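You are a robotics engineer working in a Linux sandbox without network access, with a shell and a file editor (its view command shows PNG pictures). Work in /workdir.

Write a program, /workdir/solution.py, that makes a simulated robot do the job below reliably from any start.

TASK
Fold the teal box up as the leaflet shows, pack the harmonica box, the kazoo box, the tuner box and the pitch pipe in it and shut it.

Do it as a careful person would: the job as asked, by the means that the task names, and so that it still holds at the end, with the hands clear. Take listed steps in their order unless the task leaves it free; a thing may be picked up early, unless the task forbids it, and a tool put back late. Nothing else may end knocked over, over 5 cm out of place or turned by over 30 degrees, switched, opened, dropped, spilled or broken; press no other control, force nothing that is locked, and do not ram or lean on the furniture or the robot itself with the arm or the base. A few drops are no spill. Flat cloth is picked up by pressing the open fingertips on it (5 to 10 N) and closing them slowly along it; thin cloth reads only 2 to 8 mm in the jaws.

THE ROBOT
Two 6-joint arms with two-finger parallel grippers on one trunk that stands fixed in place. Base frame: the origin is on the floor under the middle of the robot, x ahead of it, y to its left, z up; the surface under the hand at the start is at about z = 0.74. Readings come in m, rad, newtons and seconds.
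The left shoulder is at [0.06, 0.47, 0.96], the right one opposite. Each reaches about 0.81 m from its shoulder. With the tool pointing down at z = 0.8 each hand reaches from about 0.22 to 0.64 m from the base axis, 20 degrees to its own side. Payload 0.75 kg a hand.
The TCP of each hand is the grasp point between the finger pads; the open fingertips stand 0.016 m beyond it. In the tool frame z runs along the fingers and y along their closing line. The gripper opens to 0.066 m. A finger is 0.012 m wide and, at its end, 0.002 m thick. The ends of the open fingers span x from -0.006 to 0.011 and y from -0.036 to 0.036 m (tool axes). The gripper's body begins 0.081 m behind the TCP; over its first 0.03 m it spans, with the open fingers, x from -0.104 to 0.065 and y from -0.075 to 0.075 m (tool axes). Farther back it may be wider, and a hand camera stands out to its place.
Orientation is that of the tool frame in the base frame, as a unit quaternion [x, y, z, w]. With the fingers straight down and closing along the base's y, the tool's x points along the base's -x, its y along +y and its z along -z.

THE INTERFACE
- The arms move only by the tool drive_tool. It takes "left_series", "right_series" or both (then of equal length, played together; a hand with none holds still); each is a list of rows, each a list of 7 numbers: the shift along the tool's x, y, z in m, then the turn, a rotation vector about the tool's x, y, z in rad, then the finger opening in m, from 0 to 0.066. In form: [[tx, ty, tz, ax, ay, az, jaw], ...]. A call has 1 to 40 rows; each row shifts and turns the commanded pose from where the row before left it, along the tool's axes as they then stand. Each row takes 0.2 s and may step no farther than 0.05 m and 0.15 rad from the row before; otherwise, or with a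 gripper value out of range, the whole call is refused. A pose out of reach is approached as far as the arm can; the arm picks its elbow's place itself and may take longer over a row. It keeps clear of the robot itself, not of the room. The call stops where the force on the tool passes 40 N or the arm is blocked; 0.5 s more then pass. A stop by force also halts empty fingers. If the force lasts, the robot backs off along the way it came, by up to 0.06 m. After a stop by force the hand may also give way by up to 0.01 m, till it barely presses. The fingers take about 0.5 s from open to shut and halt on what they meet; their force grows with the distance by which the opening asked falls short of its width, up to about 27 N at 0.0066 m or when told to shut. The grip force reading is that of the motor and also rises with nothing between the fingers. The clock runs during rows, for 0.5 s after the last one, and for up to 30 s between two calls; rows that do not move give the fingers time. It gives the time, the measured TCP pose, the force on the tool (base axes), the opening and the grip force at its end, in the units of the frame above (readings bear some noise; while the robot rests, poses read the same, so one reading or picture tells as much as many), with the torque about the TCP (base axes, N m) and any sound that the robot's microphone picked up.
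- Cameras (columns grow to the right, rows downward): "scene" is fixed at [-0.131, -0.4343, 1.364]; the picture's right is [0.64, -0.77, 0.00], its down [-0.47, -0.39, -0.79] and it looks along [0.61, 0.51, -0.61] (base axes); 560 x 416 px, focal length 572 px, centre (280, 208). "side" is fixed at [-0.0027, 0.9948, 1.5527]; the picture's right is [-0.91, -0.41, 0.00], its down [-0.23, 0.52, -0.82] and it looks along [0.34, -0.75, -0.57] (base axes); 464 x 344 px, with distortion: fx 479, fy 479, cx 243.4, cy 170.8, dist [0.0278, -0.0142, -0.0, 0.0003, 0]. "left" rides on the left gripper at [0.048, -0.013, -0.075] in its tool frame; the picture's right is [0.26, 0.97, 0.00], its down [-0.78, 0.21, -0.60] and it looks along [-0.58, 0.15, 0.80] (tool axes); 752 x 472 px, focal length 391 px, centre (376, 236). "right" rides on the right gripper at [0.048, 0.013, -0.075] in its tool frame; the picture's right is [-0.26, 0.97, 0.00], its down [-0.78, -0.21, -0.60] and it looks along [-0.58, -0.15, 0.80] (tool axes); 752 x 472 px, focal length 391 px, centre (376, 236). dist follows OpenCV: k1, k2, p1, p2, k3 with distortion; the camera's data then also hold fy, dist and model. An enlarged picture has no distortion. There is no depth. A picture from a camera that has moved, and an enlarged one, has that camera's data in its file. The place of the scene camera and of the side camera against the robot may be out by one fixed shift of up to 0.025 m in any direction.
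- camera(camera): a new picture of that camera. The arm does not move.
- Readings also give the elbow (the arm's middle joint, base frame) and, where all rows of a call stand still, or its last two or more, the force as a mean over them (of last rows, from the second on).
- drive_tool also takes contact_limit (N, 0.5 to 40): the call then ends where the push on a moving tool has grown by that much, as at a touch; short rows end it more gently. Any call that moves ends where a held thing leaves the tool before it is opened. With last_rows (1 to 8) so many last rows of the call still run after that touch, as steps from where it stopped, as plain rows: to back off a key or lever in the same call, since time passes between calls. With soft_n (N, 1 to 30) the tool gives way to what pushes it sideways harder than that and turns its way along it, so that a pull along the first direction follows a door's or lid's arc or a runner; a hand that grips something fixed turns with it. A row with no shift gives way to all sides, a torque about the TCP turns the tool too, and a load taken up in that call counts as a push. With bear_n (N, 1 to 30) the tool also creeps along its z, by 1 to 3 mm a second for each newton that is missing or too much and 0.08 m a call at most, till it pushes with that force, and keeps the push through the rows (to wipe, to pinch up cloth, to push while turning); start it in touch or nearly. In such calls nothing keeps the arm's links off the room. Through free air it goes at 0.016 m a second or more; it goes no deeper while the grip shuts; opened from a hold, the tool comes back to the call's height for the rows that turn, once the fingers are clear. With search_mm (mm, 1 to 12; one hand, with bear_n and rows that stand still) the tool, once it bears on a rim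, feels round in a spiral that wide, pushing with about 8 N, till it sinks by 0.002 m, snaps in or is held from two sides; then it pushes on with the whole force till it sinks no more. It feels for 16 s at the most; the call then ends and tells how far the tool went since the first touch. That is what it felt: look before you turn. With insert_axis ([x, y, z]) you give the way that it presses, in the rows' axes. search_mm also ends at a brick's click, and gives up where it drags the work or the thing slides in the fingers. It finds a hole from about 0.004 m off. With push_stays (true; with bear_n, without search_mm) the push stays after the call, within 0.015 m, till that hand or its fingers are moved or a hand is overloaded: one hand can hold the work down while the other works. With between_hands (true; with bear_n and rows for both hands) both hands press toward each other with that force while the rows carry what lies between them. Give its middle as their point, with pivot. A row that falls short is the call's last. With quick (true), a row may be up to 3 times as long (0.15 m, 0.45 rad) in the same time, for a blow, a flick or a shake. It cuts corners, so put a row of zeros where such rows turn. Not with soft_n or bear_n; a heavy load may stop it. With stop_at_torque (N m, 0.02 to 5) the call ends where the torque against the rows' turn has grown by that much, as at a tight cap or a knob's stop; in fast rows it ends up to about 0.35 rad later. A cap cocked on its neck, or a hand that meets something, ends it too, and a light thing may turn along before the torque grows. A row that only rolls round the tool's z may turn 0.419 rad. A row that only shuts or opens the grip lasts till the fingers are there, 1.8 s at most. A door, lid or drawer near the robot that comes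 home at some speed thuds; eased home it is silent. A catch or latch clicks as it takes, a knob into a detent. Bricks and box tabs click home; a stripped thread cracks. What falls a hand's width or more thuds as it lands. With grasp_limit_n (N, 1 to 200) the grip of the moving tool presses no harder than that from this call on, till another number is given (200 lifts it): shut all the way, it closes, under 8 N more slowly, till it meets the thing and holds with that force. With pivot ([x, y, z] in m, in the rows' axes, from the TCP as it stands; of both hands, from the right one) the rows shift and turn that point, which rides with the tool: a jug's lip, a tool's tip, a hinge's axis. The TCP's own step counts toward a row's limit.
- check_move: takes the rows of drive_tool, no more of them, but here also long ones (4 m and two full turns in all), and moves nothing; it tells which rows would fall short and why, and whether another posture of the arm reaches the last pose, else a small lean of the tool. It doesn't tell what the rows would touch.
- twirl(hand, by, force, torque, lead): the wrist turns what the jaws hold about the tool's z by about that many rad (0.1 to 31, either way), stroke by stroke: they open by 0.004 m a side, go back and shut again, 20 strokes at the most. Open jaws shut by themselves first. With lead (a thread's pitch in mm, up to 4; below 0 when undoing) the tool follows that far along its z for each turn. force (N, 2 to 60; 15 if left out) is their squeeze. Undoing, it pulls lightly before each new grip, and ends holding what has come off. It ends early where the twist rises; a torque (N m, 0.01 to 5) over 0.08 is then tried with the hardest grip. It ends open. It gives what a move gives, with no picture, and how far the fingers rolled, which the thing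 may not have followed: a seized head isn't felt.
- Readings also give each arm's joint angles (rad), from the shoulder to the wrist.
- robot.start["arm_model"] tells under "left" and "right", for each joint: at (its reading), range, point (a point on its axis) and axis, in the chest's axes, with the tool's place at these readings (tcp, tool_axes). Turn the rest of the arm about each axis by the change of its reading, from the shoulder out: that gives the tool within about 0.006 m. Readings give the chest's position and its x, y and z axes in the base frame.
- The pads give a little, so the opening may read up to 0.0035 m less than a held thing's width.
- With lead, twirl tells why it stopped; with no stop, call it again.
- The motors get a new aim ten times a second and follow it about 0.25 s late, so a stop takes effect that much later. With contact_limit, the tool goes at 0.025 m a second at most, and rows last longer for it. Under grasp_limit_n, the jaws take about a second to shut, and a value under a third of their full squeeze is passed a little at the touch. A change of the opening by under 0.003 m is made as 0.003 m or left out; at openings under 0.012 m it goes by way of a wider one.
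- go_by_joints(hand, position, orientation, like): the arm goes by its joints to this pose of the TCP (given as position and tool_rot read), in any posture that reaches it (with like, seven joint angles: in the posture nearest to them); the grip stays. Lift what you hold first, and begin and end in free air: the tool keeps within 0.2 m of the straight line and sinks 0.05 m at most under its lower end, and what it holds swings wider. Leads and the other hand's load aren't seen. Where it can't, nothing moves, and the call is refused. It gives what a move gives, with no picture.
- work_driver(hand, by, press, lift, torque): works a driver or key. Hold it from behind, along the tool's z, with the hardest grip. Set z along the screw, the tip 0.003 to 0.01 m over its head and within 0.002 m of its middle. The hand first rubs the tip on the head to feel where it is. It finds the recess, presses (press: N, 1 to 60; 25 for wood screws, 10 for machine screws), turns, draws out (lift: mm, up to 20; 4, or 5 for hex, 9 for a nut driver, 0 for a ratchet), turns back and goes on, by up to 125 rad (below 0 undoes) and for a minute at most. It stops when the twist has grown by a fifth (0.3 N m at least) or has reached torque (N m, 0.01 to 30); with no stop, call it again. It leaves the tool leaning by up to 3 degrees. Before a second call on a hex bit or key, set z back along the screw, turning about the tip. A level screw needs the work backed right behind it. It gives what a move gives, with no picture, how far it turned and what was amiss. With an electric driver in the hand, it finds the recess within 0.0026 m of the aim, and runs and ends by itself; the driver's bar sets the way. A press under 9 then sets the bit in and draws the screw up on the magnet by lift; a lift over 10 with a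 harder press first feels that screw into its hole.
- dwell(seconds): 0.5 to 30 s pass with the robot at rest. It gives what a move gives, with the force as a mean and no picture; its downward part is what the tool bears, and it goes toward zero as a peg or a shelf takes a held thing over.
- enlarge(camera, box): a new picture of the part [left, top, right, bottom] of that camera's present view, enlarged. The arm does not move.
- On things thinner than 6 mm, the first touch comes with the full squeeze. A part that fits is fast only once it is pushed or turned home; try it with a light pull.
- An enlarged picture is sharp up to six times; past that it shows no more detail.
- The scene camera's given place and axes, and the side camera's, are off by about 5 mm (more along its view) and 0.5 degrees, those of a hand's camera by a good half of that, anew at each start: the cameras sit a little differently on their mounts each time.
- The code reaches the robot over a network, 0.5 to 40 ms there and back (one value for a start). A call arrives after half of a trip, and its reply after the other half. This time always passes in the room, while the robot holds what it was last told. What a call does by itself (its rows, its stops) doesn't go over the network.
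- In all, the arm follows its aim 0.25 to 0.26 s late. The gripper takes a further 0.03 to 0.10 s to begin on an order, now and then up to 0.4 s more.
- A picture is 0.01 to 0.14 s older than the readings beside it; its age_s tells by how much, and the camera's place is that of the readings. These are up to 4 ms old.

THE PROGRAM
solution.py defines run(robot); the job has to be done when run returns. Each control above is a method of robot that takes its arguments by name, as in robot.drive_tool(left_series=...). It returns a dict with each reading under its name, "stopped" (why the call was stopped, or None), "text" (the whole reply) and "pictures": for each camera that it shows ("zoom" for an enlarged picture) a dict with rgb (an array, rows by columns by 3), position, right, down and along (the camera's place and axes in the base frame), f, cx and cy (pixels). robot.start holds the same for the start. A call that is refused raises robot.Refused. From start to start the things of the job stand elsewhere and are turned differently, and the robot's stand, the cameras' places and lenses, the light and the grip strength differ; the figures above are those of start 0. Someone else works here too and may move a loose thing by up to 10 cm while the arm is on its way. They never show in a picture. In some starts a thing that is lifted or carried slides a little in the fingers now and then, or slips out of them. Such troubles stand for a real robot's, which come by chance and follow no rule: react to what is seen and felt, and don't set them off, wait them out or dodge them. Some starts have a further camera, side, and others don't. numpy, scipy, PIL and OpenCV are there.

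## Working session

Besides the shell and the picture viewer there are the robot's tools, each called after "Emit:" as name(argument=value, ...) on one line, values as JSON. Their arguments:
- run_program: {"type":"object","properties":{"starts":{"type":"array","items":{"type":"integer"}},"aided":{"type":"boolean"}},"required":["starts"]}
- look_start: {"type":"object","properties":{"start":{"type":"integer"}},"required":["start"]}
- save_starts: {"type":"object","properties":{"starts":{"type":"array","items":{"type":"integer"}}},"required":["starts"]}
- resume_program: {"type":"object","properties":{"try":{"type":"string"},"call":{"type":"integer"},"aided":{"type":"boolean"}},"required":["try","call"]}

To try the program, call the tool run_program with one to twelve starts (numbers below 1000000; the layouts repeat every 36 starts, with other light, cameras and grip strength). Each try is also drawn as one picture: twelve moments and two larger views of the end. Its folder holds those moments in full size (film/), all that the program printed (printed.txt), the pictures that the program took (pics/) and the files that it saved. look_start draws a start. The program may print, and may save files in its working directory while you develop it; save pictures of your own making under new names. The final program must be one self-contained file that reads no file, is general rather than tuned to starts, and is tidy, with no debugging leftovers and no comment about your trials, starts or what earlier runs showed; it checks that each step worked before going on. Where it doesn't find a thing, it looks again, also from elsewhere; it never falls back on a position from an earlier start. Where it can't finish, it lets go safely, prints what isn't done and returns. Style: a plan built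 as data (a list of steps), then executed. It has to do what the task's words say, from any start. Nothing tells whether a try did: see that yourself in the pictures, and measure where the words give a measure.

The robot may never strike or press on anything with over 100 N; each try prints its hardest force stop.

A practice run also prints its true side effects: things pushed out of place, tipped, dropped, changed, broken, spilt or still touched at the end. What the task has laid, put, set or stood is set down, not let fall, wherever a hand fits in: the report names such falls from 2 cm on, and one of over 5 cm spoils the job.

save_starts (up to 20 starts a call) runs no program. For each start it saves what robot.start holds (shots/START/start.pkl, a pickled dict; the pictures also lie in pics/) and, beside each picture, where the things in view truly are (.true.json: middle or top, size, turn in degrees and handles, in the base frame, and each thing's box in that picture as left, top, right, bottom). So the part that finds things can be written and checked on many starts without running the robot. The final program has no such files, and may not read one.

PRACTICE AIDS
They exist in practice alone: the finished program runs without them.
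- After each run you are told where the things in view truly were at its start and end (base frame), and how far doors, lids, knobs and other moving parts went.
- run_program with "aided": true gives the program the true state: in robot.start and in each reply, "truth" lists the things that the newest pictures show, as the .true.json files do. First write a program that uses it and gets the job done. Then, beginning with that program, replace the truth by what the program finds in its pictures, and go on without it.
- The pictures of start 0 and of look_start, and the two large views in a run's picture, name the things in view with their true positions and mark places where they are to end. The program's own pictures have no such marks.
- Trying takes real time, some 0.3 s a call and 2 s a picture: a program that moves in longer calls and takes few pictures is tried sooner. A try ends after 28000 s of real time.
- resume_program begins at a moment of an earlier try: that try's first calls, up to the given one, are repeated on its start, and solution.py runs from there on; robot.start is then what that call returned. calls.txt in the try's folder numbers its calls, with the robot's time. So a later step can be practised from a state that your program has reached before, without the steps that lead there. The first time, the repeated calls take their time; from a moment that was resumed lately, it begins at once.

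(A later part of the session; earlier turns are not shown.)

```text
truly, at the start (base frame, m): teal box middle [0.423, 0.163, 0.741], turned 20.0 degrees; harmonica box middle [0.446, -0.137, 0.759], turned -105.0 degrees; teal box inside top [0.423, 0.164, 0.743], turned 20.0 degrees; kazoo box middle [0.517, -0.154, 0.759], turned -102.0 degrees; tuner box middle [0.373, -0.119, 0.759], turned -108.0 degrees; pitch pipe middle [0.592, -0.172, 0.757], turned -104.0 degrees; teal box left side middle [0.31, 0.122, 0.741], turned to 0.0 degrees (shut 90.0, open 0.0); teal box left front ear middle [0.345, 0.025, 0.741], turned to -0.0 degrees (shut 90.0, open 0.0); teal box front wall middle [0.458, 0.068, 0.741], turned to -0.0 degrees (shut 90.0, open 0.0); teal box wall top middle [0.467, 0.042, 0.741], turned to -0.0 degrees (shut 90.0, open 0.0); teal box left back ear middle [0.276, 0.216, 0.741], turned to 0.0 degrees (shut 90.0, open 0.0); teal box inner wall middle [0.476, 0.017, 0.741], turned to 0.0 degrees (shut 90.0, open 0.0); teal box back wall middle [0.389, 0.257, 0.741], turned to -0.0 degrees (shut 90.0, open 0.0); teal box right side middle [0.537, 0.204, 0.741], turned to 0.0 degrees (shut 90.0, open 0.0); teal box right front ear middle [0.572, 0.107, 0.741], turned to -0.0 degrees (shut 90.0, open 0.0); teal box left lid wing middle [0.252, 0.313, 0.741], turned to 0.0 degrees (shut 90.0, open 0.0)
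truly, at the end (base frame, m): teal box middle [0.356, 0.089, 0.741], turned -19.0 degrees; harmonica box middle [0.406, 0.074, 0.754], turned -109.0 degrees; teal box inside top [0.357, 0.09, 0.743], turned -19.0 degrees; kazoo box middle [0.364, 0.088, 0.754], turned -109.0 degrees; tuner box middle [0.323, 0.137, 0.754], turned -110.0 degrees; pitch pipe middle [0.301, 0.07, 0.752], turned -62.0 degrees; goods board middle [0.485, -0.146, 0.744], turned -104.0 degrees; recorder foot joint middle [0.38, 0.63, 0.762], turned -90.0 degrees; teal box left back ear middle [0.314, 0.181, 0.766], turned to 89.4 degrees (shut 90.0, open 0.0); teal box wall top middle [0.332, 0.019, 0.789], turned to 93.8 degrees (shut 90.0, open 0.0); teal box front wall middle [0.331, 0.016, 0.766], turned to 89.4 degrees (shut 90.0, open 0.0); teal box inner wall middle [0.333, 0.023, 0.765], turned to 85.3 degrees (shut 90.0, open 0.0); teal box lid flap middle [0.335, 0.027, 0.765], turned to 85.4 degrees (shut 90.0, open 0.0); teal box back wall middle [0.381, 0.162, 0.766], turned to 87.5 degrees (shut 90.0, open 0.0); recorder middle joint middle [0.317, 0.705, 0.76], turned -90.0 degrees; teal box left front ear middle [0.268, 0.041, 0.766], turned to 89.6 degrees (shut 90.0, open 0.0)
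truly, parts that move: teal box left side turns from 90 (shut) to 0 (open) degrees: 0 at the start, 0 to 143.1 on the way, 89.6 at the end; teal box left front ear turns from 90 (shut) to 0 (open) degrees: -0 at the start, -20 to 146.3 on the way, 89.6 at the end; teal box front wall turns from 90 (shut) to 0 (open) degrees: -0 at the start, -4.8 to 92.2 on the way, 89.4 at the end; teal box wall top turns from 90 (shut) to 0 (open) degrees: -0 at the start, -0.1 to 95.1 on the way, 93.8 at the end; teal box left back ear turns from 90 (shut) to 0 (open) degrees: 0 at the start, -20.4 to 171.2 on the way, 89.4 at the end; teal box inner wall turns from 90 (shut) to 0 (open) degrees: 0 at the start, -0.5 to 110.1 on the way, 85.3 at the end; teal box back wall turns from 90 (shut) to 0 (open) degrees: -0 at the start, -1.3 to 90.5 on the way, 87.5 at the end; teal box right side turns from 90 (shut) to 0 (open) degrees: 0 at the start, 0 to 146.2 on the way, 89.7 at the end

start 75: the program ran to its end; ended at 1849 s after 1946 calls; force stops 7, the hardest at 56 N; side effects: none; picture: runs/059_start75/film.png
truly, at the start (base frame, m): teal box middle [0.475, 0.159, 0.741], turned -38.0 degrees; harmonica box middle [0.507, -0.142, 0.759], turned -87.0 degrees; teal box inside top [0.476, 0.161, 0.743], turned -38.0 degrees; kazoo box middle [0.58, -0.136, 0.759], turned -84.0 degrees; tuner box middle [0.432, -0.149, 0.759], turned -90.0 degrees; pitch pipe middle [0.656, -0.129, 0.757], turned -85.0 degrees; teal box left front ear middle [0.317, 0.151, 0.741], turned to -0.0 degrees (shut 90.0, open 0.0); goods board middle [0.547, -0.139, 0.744], turned -85.0 degrees; teal box left side middle [0.379, 0.233, 0.741], turned to 0.0 degrees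 (shut 90.0, open 0.0); teal box front wall middle [0.413, 0.079, 0.741], turned to -0.0 degrees (shut 90.0, open 0.0); teal box wall top middle [0.397, 0.058, 0.741], turned to -0.0 degrees (shut 90.0, open 0.0); teal box inner wall middle [0.38, 0.036, 0.741], turned to -0.0 degrees (shut 90.0, open 0.0); teal box left back ear middle [0.44, 0.312, 0.741], turned to 0.0 degrees (shut 90.0, open 0.0); teal box right front ear middle [0.508, 0.005, 0.741], turned to -0.0 degrees (shut 90.0, open 0.0); teal box back wall middle [0.536, 0.239, 0.741], turned to -0.0 degrees (shut 90.0, open 0.0); teal box right side middle [0.57, 0.086, 0.741], turned to 0.0 degrees (shut 90.0, open 0.0)
truly, at the end (base frame, m): teal box middle [0.359, 0.042, 0.741], turned -4.0 degrees; harmonica box middle [0.371, 0.036, 0.754], turned -96.0 degrees; teal box inside top [0.359, 0.044, 0.743], turned -4.0 degrees; kazoo box middle [0.339, 0.039, 0.754], turned -96.0 degrees; tuner box middle [0.314, 0.055, 0.774], turned 116.0 degrees; pitch pipe middle [0.286, 0.006, 0.752], turned 10.0 degrees; teal box lid flap middle [0.368, 0.159, 0.92], turned to 78.0 degrees (shut 90.0, open 0.0); teal box wall top middle [0.354, -0.031, 0.789], turned to 92.7 degrees (shut 90.0, open 0.0); teal box left lid wing middle [0.275, 0.156, 0.848], turned to 89.5 degrees (shut 90.0, open 0.0); teal box lid middle [0.368, 0.167, 0.842], turned to 42.2 degrees (shut 90.0, open 0.0); teal box front wall middle [0.353, -0.034, 0.766], turned to 89.4 degrees (shut 90.0, open 0.0); recorder foot joint middle [0.43, 0.58, 0.762], turned -90.0 degrees; teal box inner wall middle [0.354, -0.027, 0.766], turned to 86.5 degrees (shut 90.0, open 0.0); recorder middle joint middle [0.367, 0.655, 0.76], turned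 -90.0 degrees; goods board middle [0.546, -0.139, 0.744], turned -85.0 degrees; teal box right lid wing middle [0.458, 0.143, 0.848], turned to 92.9 degrees (shut 90.0, open 0.0)
truly, parts that move: teal box left front ear turns from 90 (shut) to 0 (open) degrees: -0 at the start, -14.7 to 147 on the way, 89.6 at the end; teal box left side turns from 90 (shut) to 0 (open) degrees: 0 at the start, 0 to 140.6 on the way, 89.6 at the end; teal box front wall turns from 90 (shut) to 0 (open) degrees: -0 at the start, -4.6 to 93 on the way, 89.4 at the end; teal box wall top turns from 90 (shut) to 0 (open) degrees: -0 at the start, -0.1 to 97.5 on the way, 92.7 at the end; teal box inner wall turns from 90 (shut) to 0 (open) degrees: -0 at the start, -0 to 108.9 on the way, 86.5 at the end; teal box left back ear turns from 90 (shut) to 0 (open) degrees: 0 at the start, -15 to 172 on the way, 88.9 at the end; teal box right front ear turns from 90 (shut) to 0 (open) degrees: -0 at the start, -16.5 to 145.6 on the way, 89.6 at the end; teal box back wall turns from 90 (shut) to 0 (open) degrees: -0 at the start, -1.1 to 90.5 on the way, 38.9 at the end

start 81: the program ran to its end; ended at 1408 s after 1513 calls; force stops 3, the hardest at 48 N; side effects: none; picture: runs/059_start81/film.png
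truly, at the start (base frame, m): teal box middle [0.377, 0.074, 0.741], turned -21.0 degrees; harmonica box middle [0.392, -0.194, 0.759], turned -82.0 degrees; teal box inside top [0.377, 0.075, 0.743], turned -21.0 degrees; kazoo box middle [0.464, -0.182, 0.759], turned -79.0 degrees; tuner box middle [0.318, -0.207, 0.759], turned -85.0 degrees; pitch pipe middle [0.54, -0.169, 0.757], turned -80.0 degrees; teal box left front ear middle [0.228, 0.021, 0.741], turned to -0.0 degrees (shut 90.0, open 0.0); goods board middle [0.432, -0.188, 0.744], turned -80.0 degrees; teal box front wall middle [0.341, -0.02, 0.741], turned to -0.0 degrees (shut 90.0, open 0.0); teal box wall top middle [0.331, -0.046, 0.741], turned to -0.0 degrees (shut 90.0, open 0.0); teal box left side middle [0.264, 0.117, 0.741], turned to 0.0 degrees (shut 90.0, open 0.0); teal box inner wall middle [0.322, -0.071, 0.741], turned to 0.0 degrees (shut 90.0, open 0.0); teal box left back ear middle [0.3, 0.21, 0.741], turned to 0.0 degrees (shut 90.0, open 0.0); teal box back wall middle [0.413, 0.168, 0.741], turned to -0.0 degrees (shut 90.0, open 0.0); teal box right front ear middle [0.453, -0.065, 0.741], turned to -0.0 degrees (shut 90.0, open 0.0); teal box right side middle [0.49, 0.031, 0.741], turned to 0.0 degrees (shut 90.0, open 0.0)
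truly, at the end (base frame, m): teal box middle [0.355, 0.086, 0.741], turned -19.0 degrees; harmonica box middle [0.407, 0.07, 0.754], turned -108.0 degrees; kazoo box middle [0.365, 0.085, 0.754], turned -109.0 degrees; tuner box middle [0.323, 0.134, 0.754], turned -108.0 degrees; pitch pipe middle [0.301, 0.068, 0.752], turned -41.0 degrees; goods board middle [0.432, -0.188, 0.744], turned -80.0 degrees; recorder foot joint middle [0.33, 0.58, 0.762], turned -90.0 degrees; recorder middle joint middle [0.267, 0.655, 0.76], turned -90.0 degrees; teal box wall top middle [0.331, 0.016, 0.789], turned to 94.4 degrees (shut 90.0, open 0.0); teal box right front ear middle [0.395, -0.006, 0.766], turned to 89.6 degrees (shut 90.0, open 0.0); teal box left back ear middle [0.313, 0.178, 0.766], turned to 89.4 degrees (shut 90.0, open 0.0); teal box front wall middle [0.33, 0.013, 0.766], turned to 89.4 degrees (shut 90.0, open 0.0); recorder rest middle [0.3, 0.655, 0.746], turned -90.0 degrees; teal box inner wall middle [0.333, 0.02, 0.765], turned to 84.8 degrees (shut 90.0, open 0.0); teal box lid flap middle [0.334, 0.024, 0.766], turned to 85.7 degrees (shut 90.0, open 0.0); recorder head joint middle [0.33, 0.697, 0.763], turned -90.0 degrees
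truly, parts that move: teal box left front ear turns from 90 (shut) to 0 (open) degrees: -0 at the start, -27.8 to 146.7 on the way, 89.6 at the end; teal box front wall turns from 90 (shut) to 0 (open) degrees: -0 at the start, -4.6 to 93.4 on the way, 89.4 at the end; teal box wall top turns from 90 (shut) to 0 (open) degrees: -0 at the start, -0.2 to 96.3 on the way, 94.4 at the end; teal box left side turns from 90 (shut) to 0 (open) degrees: 0 at the start, 0 to 149.8 on the way, 89.8 at the end; teal box inner wall turns from 90 (shut) to 0 (open) degrees: 0 at the start, 0 to 110.5 on the way, 84.8 at the end; teal box left back ear turns from 90 (shut) to 0 (open) degrees: 0 at the start, -27.9 to 170.6 on the way, 89.4 at the end; teal box back wall turns from 90 (shut) to 0 (open) degrees: -0 at the start, -1.1 to 90.5 on the way, 87.5 at the end; teal box right front ear turns from 90 (shut) to 0 (open) degrees: -0 at the start, -30.1 to 145.9 on the way, 89.6 at the end
```

```bash
cd /workdir; for d in runs/059_*; do echo $d $(grep "== END" $d/log.txt | cut -c1-40); grep "TROUBLE\|FAILED\|astray" $d/log.txt | cut -c1-200; done; echo; sed -n '/== 3/,$p' runs/059_start24/log.txt | grep -v "touch z\|  fold " | cut -c1-170 | head -70
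```

```text
runs/059_start20 1365 == END box 354,82,-20 LS=90 RS=90 F
runs/059_start21 1379 == END box 373,89,-20 LS=90 RS=89 F
runs/059_start22 1437 == END box 367,85,-20 LS=90 RS=89 F
runs/059_start23 1447 == END box 381,81,-20 LS=90 RS=90 F
runs/059_start24 577 == END box 326,148,-1 LS=84 RS=80 LF
420 TROUBLE swing_ear:1239 | move:243 | play:221 Unreachable("left hand would fall short: row 1 (row 1: the arm would meet the robot's body; short by 0.003 m and 0.0 rad; no clear posture reaches the 
468 TROUBLE swing_ear:1239 | move:243 | play:221 Unreachable("left hand would fall short: row 1 (row 1: the arm would meet the robot's body; short by 0.004 m and 0.0 rad; no clear posture reaches the 
513 TROUBLE swing_ear:1239 | move:243 | play:221 Unreachable("left hand would fall short: row 1 (row 1: the arm would meet the robot's body; short by 0.003 m and 0.0 rad; no clear posture reaches the 
561 TROUBLE swing_ear:1239 | move:243 | play:221 Unreachable("left hand would fall short: row 1 (row 1: the arm would meet the robot's body; short by 0.004 m and 0.0 rad; no clear posture reaches the 
FAILED run:2001 | carry_out:1895 Failed(Unreachable("left hand would fall short: row 1 (row 1: the arm would meet the robot's body; short by 0.004 m and 0.0 rad; no clear posture reaches the last pose
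runs/059_start25 637 == END box 398,300,76 tilt14 LS=81 R
    astray left [ 0.029 -4.164 15.812]
532 TROUBLE tilt14 swing_ear:1230 | inspect:856 Failed('cannot make out the right front ear and right side')
565 TROUBLE tilt14 inspect:856 Failed('cannot make out the box')
597 TROUBLE tilt14 inspect:856 Failed('cannot make out the box')
631 TROUBLE tilt14 inspect:856 Failed('cannot make out the box')
FAILED run:2001 | carry_out:1895 Failed(Failed('cannot make out the box'))
runs/059_start75 1849 == END box 359,42,-4 LS=90 RS=90 FW
1337 TROUBLE pack:1824 Failed('the box is not where it was')
1698 TROUBLE shut_lid:1641 | inspect:856 Failed('cannot make out the lid')
1778 TROUBLE shut_lid:1644 Failed('the lid stands open')
1814 TROUBLE box 348,47,-13 tilt23 BW=89 LID=72 carry:1035 | move:243 | play:221 Unreachable("left hand would fall short: row 2 (row 2: the arm would meet the robot's body; short by 0.004 m and 0.0 ra
1843 TROUBLE inspect:856 Failed('cannot make out the box')
FAILED run:2001 | carry_out:1895 Failed(Failed('cannot make out the box'))
runs/059_start76 1374 == END box 356,89,-19 LS=90 RS=90 F
runs/059_start81 1408 == END box 355,86,-19 LS=90 RS=90 F
runs/059_start84 1418 == END box 336,172,-14 LS=90 RS=90
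runs/059_start86 1421 == END box 359,85,-21 LS=90 RS=89 F
runs/059_start91 1343 == END box 357,84,-19 LS=90 RS=90 F

55 == 3 find the board box 366,84,-24 
board [-0.054 -0.132  0.   ] 6 0.506
board [0.012 0.    0.   ] 0 0.7
board at [ 0.398 -0.262] 6 err [ 4. -1.] 2.0
72 == 4 raise the left side box 366,84,-24 
76 look16 l 86/88 |  sd0.9 err 6,2,0 
    place [0.396 0.146] -23.639 cost 142 slack [33]
84   bears left z 3.1 push 12 F [-6.  8. 21.]
91 look17 l 109/110 box 383,133,-23 |  sd0.8 err 5,2,1 
95 look18 l 153/153 | LS=0~0.1 sd0.7 err 5,2,1 
122 look19 l 112/113 LS=14 | LS=13~1.0 sd1.3 err 5,2,0 
143 look20 l 112/112 LS=22 | LS=22~0.7 sd1.4 err 6,3,0 
165 look21 l 109/109 LS=35 | LS=35~0.5 sd1.4 err 6,2,0 
183 look22 l 103/104 LS=50 | LS=50~0.6 sd1.4 err 6,1,-0 
202 look23 l 102/103 LS=60 | LS=60~0.6 sd1.4 err 6,4,1 
213   laid 152 box 380,132,-23 LS=148 LF=-22 LB=-22 
221 look24 l 82/84 box 370,139,-23 LS=82 LF=-10 LB=-10 | LS=77~1.1 sd1.6 err 9,2,0 LS-5 LF+12
232   laid 158 box 375,136,-22 LS=150 LF=-28 LB=-29 
241 look25 l 176/178 box 366,140,-22 LS=86 LF=-13 LB=-13 | LS=86~0.3 sd1.1 err 6,2,-0 
241 == 5 raise the right side box 366,140,-22 LS=86 LF=-13 LB=-13 
    place [0.393 0.155] 0 cost 119 slack [18]
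244 look26 l 174/179 | LS=86~0.2 sd0.8 err 6,3,-0 
255 look27 l 159/165 box 390,149,0 | LS=85~0.3 sd1.2 err 5,6,0 
260 look28 l 112/113 | RS=-0~0.4 sd0.9 err 5,5,0 
288 look29 l 114/116 RS=13 | RS=12~1.2 sd1.1 err 4,5,0 
316 look30 l 108/108 box 384,152,0 RS=30 | RS=31~0.9 sd1.2 err 4,5,0 
   STOP stopped in row 4 (left hand): the force on the tool passed its limit at 40 N (the readings are from after the 
339 look31 l 101/101 box 370,155,-1 RS=41 | RS=42~0.6 sd1.6 err 4,6,0 
357 look32 l 93/93 box 366,157,-1 RS=61 | RS=61~0.6 sd1.4 err 5,5,0 
372   laid 152 box 352,161,-3 RS=143 RF=-13 RB=-13 
382 look33 l 87/87 box 370,154,-1 RS=81 RF=-2 RB=-2 | RS=81~0.5 sd1.1 err 4,7,0 
382 == 6 turn the left front ear in box 370,154,-1 LS=85 RS=81 LF=-13 LB=-13 
    place [0.335 0.155] 0 cost 139 slack [16]
386 look34 l 140/150 | LS=85~0.3 sd0.9 err 4,5,0 
398 look35 l 132/147 box 329,150,-1 | LS=84~0.3 sd1.3 err 4,1,1 
401 look36 l 147/165 | LF=-13~0.3 LS=84~0.2 sd0.8 err 5,2,1 
416   bears right z 9.5 push 10 F [-3. -2. 13.]
420 TROUBLE swing_ear:1239 | move:243 | play:221 Unreachable("left hand would fall short: row 1 (row 1: the arm would meet the robot's body; short by 0.003 m and 0.0 rad;
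439 look37 l 165/171 |  sd0.8 err 5,4,1 
    place [0.335 0.155] 0 cost 139 slack [16]
446 look38 l 127/140 | LS=84~0.2 sd0.7 err 4,4,1 
449 look39 l 154/166 | LF=-13~0.3 LS=84~0.2 sd0.7 err 4,3,1 
464   bears right z 9.3 push 10 F [ 5.  6. 12.]
468 TROUBLE swing_ear:1239 | move:243 | play:221 Unreachable("left hand would fall short: row 1 (row 1: the arm would meet the robot's body; short by 0.004 m and 0.0 rad;
487 look40 l 174/176 |  sd1.0 err 6,4,1 
    place [0.335 0.155] 0 cost 139 slack [16]
494 look41 l 127/138 | LS=84~0.2 sd0.8 err 5,4,1 
497 look42 l 160/168 | LF=-12~0.3 LS=84~0.2 sd0.7 err 5,3,1 
509   bears right z 9.6 push 10 F [ 6.  6. 18.]
513 TROUBLE swing_ear:1239 | move:243 | play:221 Unreachable("left hand would fall short: row 1 (row 1: the arm would meet the robot's body; short by 0.003 m and 0.0 rad;
532 look43 l 173/175 |  sd0.9 err 5,4,1 
    place [0.335 0.155] 0 cost 139 slack [16]
540 look44 l 123/141 | LS=84~0.2 sd0.7 err 5,4,1 
543 look45 l 153/164 | LF=-13~0.3 LS=84~0.2 sd0.7 err 5,3,1 
557   bears right z 9.6 push 10 F [12. 16. 13.]
561 TROUBLE swing_ear:1239 | move:243 | play:221 Unreachable("left hand would fall short: row 1 (row 1: the arm would meet the robot's body; short by 0.004 m and 0.0 rad;
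FAILED run:2001 | carry_out:1895 Failed(Unreachable("left hand would fall short: row 1 (row 1: the arm would meet the robot's body; short by 0.004 m and 0.0 rad; no clear
577 == END box 326,148,-1 LS=84 RS=80 LF=-13 LB=-13 
left [-21.9  -1.3   5.4  32.8 -11.1  36.6   1.    2.3   0.9  -5.3  -1.4  -0.9]
right [ 15.1  -2.1 -17.6 -43.1 -13.2 -15.4   2.9  -0.3  -4.5  -0.8   1.3  -0.2]
```

```bash
cd /workdir && sed -n '/== 5/,$p' runs/059_start25/log.txt | grep -v "touch z\|  fold " | cut -c1-170 | head -60
```

```text
226 == 5 raise the right side box 412,112,8 LS=82 LF=-8 LB=-8 
    place [0.393 0.155] 0 cost 125 slack [18]
228 look25 l 129/148 | LS=81~0.2 sd0.9 err 1,0,-0 
242 look26 l 139/153 box 391,153,0 | LS=81~0.3 sd1.3 err 1,-1,-0 
246 look27 l 100/100 | RS=0~0.3 sd0.9 err 1,-1,-0 
276 look28 l 119/119 RS=15 | RS=15~1.3 sd0.9 err -0,-0,-0 
301 look29 l 126/126 RS=28 | RS=28~1.2 sd1.1 err -1,0,-0 
   STOP stopped in row 11 (left hand): the held thing left the tool; the commanded pose is now the measured one
   STOP stopped in row 1 (left hand): the held thing left the tool; the commanded pose is now the measured one
329 look30 l 98/98 box 386,156,0 RS=41 | RS=42~0.7 sd1.1 err -0,-0,-0 
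346 look31 l 88/88 RS=68 | RS=69~0.6 sd1.4 err 0,-0,-1 
360   laid 152 box 378,160,-1 RS=146 RF=-18 RB=-19 
370 look32 l 90/90 box 382,158,-1 RS=84 RF=-9 RB=-9 | RS=84~0.4 sd1.0 err -0,0,0 
370 == 6 turn the left front ear in box 382,158,-1 LS=81 RS=84 LF=-8 RF=-9 LB=-8 RB=-9 
    place [0.355 0.175] 0 cost 156 slack [16]
374 look33 l 130/150 | LS=81~0.3 sd0.9 err 0,0,0 
387 look34 l 119/135 box 353,175,-1 | LS=80~0.3 sd1.2 err -0,-1,1 
390 look35 l 156/162 | LF=-8~0.3 LS=80~0.2 sd0.8 err 0,-1,1 
404   bears right z 5.3 push 10 F [ 6. 10. 11.]
425   swung tilt1 FW=-3 LF=147 gap 2.0
444 look36 l 162/164 FW=0 LF=77 | LF=78~0.6 LS=81~0.4 sd0.8 err 1,-1,-0 
448 == 7 turn the right front ear in box 353,174,-1 LS=82 RS=84 LF=77 RF=-9 LB=-8 RB=-9 
    place [0.355 0.175] 0 cost 155 slack [16]
452 look37 l 106/108 | LS=82~0.3 sd0.7 err 1,-1,-0 
457 look38 l 100/103 | RF=-9~0.4 RS=84~0.5 sd0.7 err 1,-1,-0 
469   bears box 254,181,50 tilt58 right z 0.0 push 10 F [0. 3. 4.]
   SOUND heard: thud
491   swung box 398,300,76 tilt14 gap 0.0
511 look39 l BAD 0/96 tilt14 | RF=79~12.0 RS=84~1.5 sd3.1 err -44,-127,-77 
516 look40 l BAD 0/128 tilt14 | RF=79~12.0 RS=84~11.5 sd3.1 err -44,-127,-77 
522 look41 l BAD 0/126 tilt14 | RF=79~12.0 RS=84~11.5 sd3.1 err -44,-127,-77 
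spot box [-0.15  -0.084  0.   ] 28 -0.127
532 look45 l BAD 0/129 tilt14 | RF=79~12.0 RS=84~11.5 sd3.1 err -44,-127,-77 
532 TROUBLE tilt14 swing_ear:1230 | inspect:856 Failed('cannot make out the right front ear and right side')
543 look46 l BAD 1/195 tilt14 |  sd8.6 err -44,-127,-77 
549 look47 l BAD 3/312 tilt14 |  sd8.6 err -44,-127,-77 
557 look48 l BAD 2/229 tilt14 |  sd8.3 err -44,-127,-77 
spot box [-0.15 -0.15  0.  ] 40 -0.159
565 look52 l BAD 3/254 tilt14 |  sd3.4 err -44,-127,-77 
565 TROUBLE tilt14 inspect:856 Failed('cannot make out the box')
575 look53 l BAD 3/196 tilt14 |  sd10.9 err -44,-127,-77 
581 look54 l BAD 3/322 tilt14 |  sd11.7 err -44,-127,-77 
589 look55 l BAD 3/230 tilt14 |  sd8.6 err -44,-127,-77 
spot box [-0.15 -0.15  0.  ] 40 -0.159
597 look59 l BAD 5/249 tilt14 |  sd3.9 err -44,-127,-77 
597 TROUBLE tilt14 inspect:856 Failed('cannot make out the box')
607 look60 l BAD 2/193 tilt14 |  sd13.0 err -44,-127,-77 
613 look61 l BAD 3/315 tilt14 |  sd14.2 err -44,-127,-77 
621 look62 l BAD 0/223 tilt14 |  sd14.2 err -44,-127,-77 
spot box [-0.15 -0.15  0.  ] 40 -0.158
631 look66 l BAD 3/251 tilt14 |  sd4.3 err -44,-127,-77 
631 TROUBLE tilt14 inspect:856 Failed('cannot make out the box')
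FAILED run:2001 | carry_out:1895 Failed(Failed('cannot make out the box'))
637 == END box 398,300,76 tilt14 LS=81 RS=82 LF=77 RF=-9 LB=-8 RB=-9 
left [-20.5  -3.    0.7  56.9   1.9 -10.6   1.1  -3.6  -0.   -0.9   3.    0.4]
right [  9.9   0.1  -3.2 -30.7  -2.6   1.6   2.1  -0.   -2.8  -0.3   2.2   0.1]
```

```bash
cd /workdir; sed -n '/== 17/,$p' runs/059_start75/log.txt | cut -c1-220 | head -150
```

```text
1217 == 17 pack the harmonica box box 354,91,-20 LS=90 RS=90 FW=89 BW=30 LF=90 RF=90 LB=89 RB=89 WT=93 IW=86 FL=56 LW=90 RW=94 
    place [0.36 0.09] -20 cost 0 slack [55, 53, 59, 109]
1222 look80 l 261/273 |  sd0.7 err 6,-1,-0 
   spot82 harmonica box cell 4 merit 0.95 err [7. 2.] -3 z 0.759 tilt 0
   spot83 harmonica box cell 4 merit 0.91 err [7. 2.] 3 z 0.759 tilt 0
   spot83 harmonica box cell 1 merit 0.81 err [7. 1.] 0 z 0.759 tilt 0
1241   gripped tilt 17 gap 33.2 grip 32
1246 look84 l 234/261 |  sd0.9 err 6,-1,-0 
   spot85 harmonica box cell 4 merit 0.81 err [8. 2.] -1 z 0.754 tilt 0
   spot85 harmonica box cell 1 merit 0.69 err [8. 3.] 0 z 0.754 tilt 0
1258 == 18 pack the kazoo box box 356,89,-19 LS=90 RS=90 FW=89 BW=30 LF=90 RF=90 LB=89 RB=89 WT=93 IW=86 FL=56 LW=90 RW=94 
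    place [0.36 0.09] -20 cost 0 slack [55, 53, 59, 109]
1260 look86 l 246/275 |  sd0.7 err 4,0,-1 
   spot88 kazoo box cell 4 merit 1.15 err [6. 0.] 0 z 0.759 tilt 0
   spot89 kazoo box cell 4 merit 0.89 err [6. 4.] 6 z 0.759 tilt 0
   spot89 kazoo box cell 1 merit 0.79 err [7. 2.] -2 z 0.759 tilt 0
1281   gripped tilt 24 gap 28.2 grip 33
1286 look90 l 255/268 |  sd0.9 err 5,-1,-0 
   spot91 kazoo box cell 4 merit 0.86 err [ 5. -2.] -2 z 0.754 tilt 0
   spot91 kazoo box cell 1 merit 0.80 err [6. 0.] 0 z 0.754 tilt 0
1295 == 19 pack the tuner box box 357,89,-19 LS=90 RS=90 FW=89 BW=30 LF=90 RF=90 LB=89 RB=89 WT=93 IW=86 FL=56 LW=90 RW=94 
    place [0.36 0.09] -20 cost 0 slack [55, 53, 59, 109]
1297 look92 l 266/279 |  sd0.7 err 5,-1,-0 
   spot94 tuner box cell 4 merit 0.87 err [14.  1.] 6 z 0.759 tilt 0
   spot95 tuner box cell 4 merit 0.95 err [10.  1.] 0 z 0.759 tilt 0
   spot95 tuner box cell 1 merit 0.79 err [6. 1.] 0 z 0.759 tilt 0
1319   gripped tilt 17 gap 42.2 grip 33
1325 look96 l BAD 1/279 box 343,216,-20 |  sd2.0 err 19,-128,1 
   STOP stopped in row 3 (right hand): the force on the tool passed its limit at 40 N (the readings are from after the
1337 TROUBLE pack:1824 Failed('the box is not where it was')
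1354 look97 l BAD 11/223 |  sd4.5 err 19,-128,1 
1357 look98 l BAD 5/276 |  sd5.7 err 19,-128,1 
1361 look99 l BAD 8/305 |  sd5.7 err 19,-128,1 
spot box [-0.006  0.132  0.   ] 0 0.706
1369 look103 l 208/304 |  sd0.9 err 4,-0,-0 
    place [0.36 0.09] -20 cost 0 slack [55, 53, 59, 109]
1376 look104 l UNSEEN 129/198 | LS=90~0.4 sd0.6 err 5,0,-0 
1381 look105 l 171/218 | LS=89~0.7 sd0.5 err 5,-0,-0 
1399 look106 l UNSEEN 123/180 box 354,93,-20 | LS=89~0.4 sd0.7 err 7,-2,1 
1404 look107 l 177/221 | LS=88~0.6 sd0.6 err 7,-2,1 
1407 look108 l 260/277 |  sd0.6 err 7,-2,1 
   spot109 tuner box cell 4 merit 1.01 err [17. 12.] 22 z 0.779 tilt 90
   spot109 tuner box cell 1 merit 0.81 err [15. 16.] 26 z 0.779 tilt 90
   spot110 tuner box cell 4 merit 0.75 err [23. -8.] 32 z 0.779 tilt 90
   spot110 tuner box cell 1 merit 0.48 err [ 27. -10.] 30 z 0.779 tilt 90
   spot111 tuner box cell 4 merit 0.75 err [23. -2.] 0 z 0.779 tilt 90
   spot111 tuner box cell 1 merit 0.43 err [23. -3.] 4 z 0.779 tilt 90
   spot116 tuner box cell 4 merit 0.77 err [27. 20.] 46 z 0.779 tilt 90
   spot117 tuner box cell 4 merit 0.69 err [23. -4.] 40 z 0.779 tilt 90
   spot117 tuner box cell 1 merit 0.38 err [ 26. -11.] 31 z 0.779 tilt 90
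   spot118 tuner box cell 4 merit 0.72 err [22. -3.] 1 z 0.779 tilt 90
   spot118 tuner box cell 1 merit 0.44 err [22. -2.] 4 z 0.779 tilt 90
   spot119 tuner box cell 4 merit 0.71 err [ 18. -10.] 28 z 0.779 tilt 90
   spot119 tuner box cell 1 merit 0.49 err [ 20. -12.] 25 z 0.779 tilt 90
   spot124 tuner box cell 4 merit 0.88 err [15. 32.] -74 z 0.779 tilt 90
   spot125 tuner box cell 4 merit 0.87 err [15. 12.] 46 z 0.779 tilt 90
   spot125 tuner box cell 1 merit 0.73 err [15. 11.] 37 z 0.779 tilt 90
   spot126 tuner box cell 4 merit 0.69 err [27. -1.] 13 z 0.779 tilt 90
   spot126 tuner box cell 1 merit 0.45 err [27. -7.] 4 z 0.779 tilt 90
   spot127 tuner box cell 4 merit 0.66 err [ 19. -11.] -2 z 0.779 tilt 90
   spot127 tuner box cell 1 merit 0.44 err [ 19. -13.] 7 z 0.779 tilt 90
1479   gripped tilt 17 gap 20.6 grip 33
1485 look128 l 256/268 |  sd0.9 err 6,-1,1 
   spot129 tuner box cell 4 merit 0.69 err [28. 29.] -19 z 0.774 tilt 90
   spot129 tuner box cell 1 merit 0.43 err [27. 28.] -22 z 0.774 tilt 90
   spot130 tuner box cell 4 merit 0.78 err [31. 16.] -22 z 0.774 tilt 90
   spot130 tuner box cell 1 merit 0.54 err [33. 19.] -22 z 0.774 tilt 90
   spot131 tuner box cell 4 merit 0.73 err [33. 24.] -21 z 0.774 tilt 90
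   spot131 tuner box cell 1 merit 0.49 err [35. 28.] -21 z 0.774 tilt 90
   spot132 tuner box cell 4 merit 0.76 err [35. 23.] -27 z 0.774 tilt 90
   spot132 tuner box cell 1 merit 0.53 err [34. 24.] -21 z 0.774 tilt 90
1517 == 20 pack the pitch pipe box 362,109,-19 LS=90 RS=90 FW=89 BW=30 LF=90 RF=90 LB=89 RB=89 WT=93 IW=86 FL=56 LW=90 RW=94 
    place [0.36 0.09] -20 cost 0 slack [55, 53, 59, 109]
1519 look133 l BAD 63/282 |  sd0.7 err -2,-17,-0 
1522 look134 l BAD 64/265 |  sd0.8 err -2,-17,-0 
1528 look135 l BAD 121/310 |  sd0.8 err -2,-17,-0 
spot box [0.018 0.018 0.   ] 0 0.682
1536 look139 l 255/296 |  sd1.0 err 5,0,-0 
   spot141 pitch pipe cell 4 merit 0.73 err [9. 2.] -5 z 0.757 tilt 0
   spot142 pitch pipe cell 4 merit 0.70 err [9. 2.] -66 z 0.757 tilt 0
   spot142 pitch pipe cell 1 merit 0.62 err [7. 1.] -66 z 0.757 tilt 0
1555   gripped tilt 42 gap 46.1 grip 33
   spot143 pitch pipe cell 4 merit 0.80 err [ 5. -2.] 77 z 0.757 tilt 0
   spot143 pitch pipe cell 1 merit 0.62 err [ 5. -0.] 77 z 0.757 tilt 0
1578   gripped tilt 11 gap 46.2 grip 33
1583 look144 l 279/289 |  sd1.0 err 6,-1,-0 
   spot145 pitch pipe cell 4 merit 0.56 err [ 6. -4.] 72 z 0.752 tilt 0
   spot145 pitch pipe cell 1 merit 0.49 err [ 6. -2.] 72 z 0.752 tilt 0
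1594 == 21 see that all is packed box 360,109,-20 LS=90 RS=90 FW=89 BW=29 LF=90 RF=90 LB=89 RB=89 WT=93 IW=86 FL=56 LW=90 RW=94 
    place [0.36 0.09] -20 cost 0 slack [55, 53, 59, 109]
1596 look146 r 120/146 |  sd1.3 err 8,-1,1 
   spot147 harmonica box cell 3 merit 0.53 err [9. 2.] 0 z 0.754 tilt 0
   spot147 kazoo box cell 3 merit 0.71 err [ 6. -1.] -1 z 0.754 tilt 0
   spot147 tuner box cell 3 merit 0.50 err [18. 33.] -18 z 0.774 tilt 90
   spot147 pitch pipe cell 3 merit 0.61 err [ 7. -1.] 77 z 0.752 tilt 0
1602 == 22 shut the lid box 360,109,-20 LS=90 RS=90 FW=89 BW=29 LF=90 RF=90 LB=89 RB=89 WT=93 IW=86 FL=56 LW=90 RW=94 
    place [0.36 0.09] -20 cost 0 slack [55, 53, 59, 109]
1604 look148 r 173/196 | BW=27~0.5 LID=2~0.6 sd1.3 err 8,-2,1 BW-2
1617   bears tilt1 right z 53.1 push 17 F [-2. -1. 20.]
1626   over BW=90 LID=53 
1634   both LID=59 FL=69 
1638   behind 
1640   tuck LID=62 FL=116 left 84.6 miss [-0.5 -2.6 -0.5]
1642   tuck LID=69 FL=122 left 84.5 miss [ -1.2 -11.  -18.3]
1644   tuck box 357,104,-19 LID=60 left 78.5 miss [ 0.6 -1.3  0.6]
1646   tuck LID=69 FL=128 left 79.3 miss [ -0.5 -10.4 -16.7]
1647   tuck LID=59 left 75.6 miss [ 1.1 -1.7  1.8]
1650   tuck LID=69 FL=132 left 76.6 miss [  0.7  -9.9 -15.1]
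1651   tuck box 355,99,-19 LID=59 left 72.0 miss [ 1.1 -2.7  1.7]
1654   opened box 351,90,-19 LID=72 FL=89 
1656   pressed BW=85 LID=76 FL=95 tip [-19.7 -30.4  81.2]
    tell [np.int64(-66), np.int64(-200), np.int64(-184), np.int64(-140), np.int64(-79)]
1678 look150 r BAD 75/195 box 348,78,-18 BW=46 LID=41 FL=78 | LID=92~2.5 sd1.5 err 20,29,-1 LID+51 FL+9
1683 look151 r BAD 39/140 | LID=92~2.4 sd1.4 err 20,29,-1 LID+51 FL+9
1690 look152 r BAD 83/211 | LID=92~2.3 sd2.0 err 20,29,-1 BW+42 LID+51 FL+9
spot box [-0.012 -0.03   0.   ] 4 0.5
1698 look156 r UNSEEN 194/239 | LID=92~2.4 sd1.1 err 4,0,-0 LID+51 FL+9
1698 TROUBLE shut_lid:1641 | inspect:856 Failed('cannot make out the lid')
1710 look157 l 137/177 |  sd0.8 err 6,-1,0 BW+43 LID+51 FL+9
    place [0.36 0.09] -20 cost 0 slack [55, 53, 59, 109]
1719 look158 r UNSEEN 56/92 | BW=89~0.8 LID=91~0.8 sd1.3 err 6,-1,0 BW+43 LID+51 FL+9
1724 look159 r 90/122 | BW=102~1.4 LID=78~1.7 sd1.1 err 6,-1,0 LID+37 FL+9
1737   behind box 342,57,-18 BW=63 LID=44 
   STOP stopped in row 10 (right hand): the force on the tool passed its limit at 56 N (the readings are from after th
1742   pressed BW=66 tip [-22.4 -40.1  74.5]
    tell [np.int64(-28), np.int64(-215), np.int64(-204), np.int64(-62), np.int64(-1)]
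1764 look161 r UNSEEN 105/169 BW=50 | LID=75~5.3 sd1.4 err 14,21,0 LID+32 FL+12
1771 look162 r 141/219 | LID=44~1.8 sd1.1 err 13,21,0 FL-7
1778 TROUBLE shut_lid:1644 Failed('the lid stands open')
1781 look163 l 131/179 BW=54 LID=50 |  sd0.9 err 7,3,0 FL-7
    place [0.36 0.09] -20 cost 0 slack [55, 53, 59, 109]
1790 look164 l BAD 73/153 BW=65 | LS=89~0.4 sd0.8 err 6,3,0 BW-8 FL-7
1793 look165 l BAD 84/179 BW=50 LID=44 | LS=89~0.7 sd0.7 err 6,3,0 BW+6 FL-7
1797 look166 l BAD 60/125 | LS=89~1.1 sd0.7 err 6,3,0 BW+6 FL-7
spot box [0.006 0.012 0.   ] 4 0.609
1806 look170 l 82/126 | LS=77~0.6 sd0.9 err 9,5,1 BW+6 FL-7 LS-13
1814 TROUBLE box 348,47,-13 tilt23 BW=89 LID=72 carry:1035 | move:243 | play:221 Unreachable("left hand would fall short: row 2 (row 2: the arm would meet the robot's body; short by 0.004 m and 0.0 rad; no clear posture 
1825 look171 l BAD 17/148 box 359,42,-5 tilt6 BW=36 LID=49 FL=96 |  sd1.4 err -7,19,-12 BW+20 FL-26 LS-13
1828 look172 l BAD 39/321 BW=39 LID=42 FL=78 |  sd1.7 err -7,19,-13 BW+18 FL-8 LS-13
1834 look173 l BAD 77/150 |  sd1.4 err -7,19,-13 BW+18 FL-8
spot box [0.03  0.006 0.   ] 20 0.612
1843 look177 l BAD 61/158 |  sd1.1 err 23,25,7 BW+18 FL-8 LS-13
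1843 TROUBLE inspect:856 Failed('cannot make out the box')
FAILED run:2001 | carry_out:1895 Failed(Failed('cannot make out the box'))
1849 == END box 359,42,-4 LS=90 RS=90 FW=89 BW=39 LF=90 RF=90 LB=89 RB=89 WT=93 IW=86 LID=42 FL=78 LW=90 RW=93 
left [-13.1  -1.4  -6.5  27.5  -9.8 -16.1   3.6  -0.6  -3.   -3.9   2.    0.3]
right [ -7.8  -5.6   0.6  22.1 -22.7 -55.3   5.1   3.2  -3.2  -4.1   0.6  -1.1]
```

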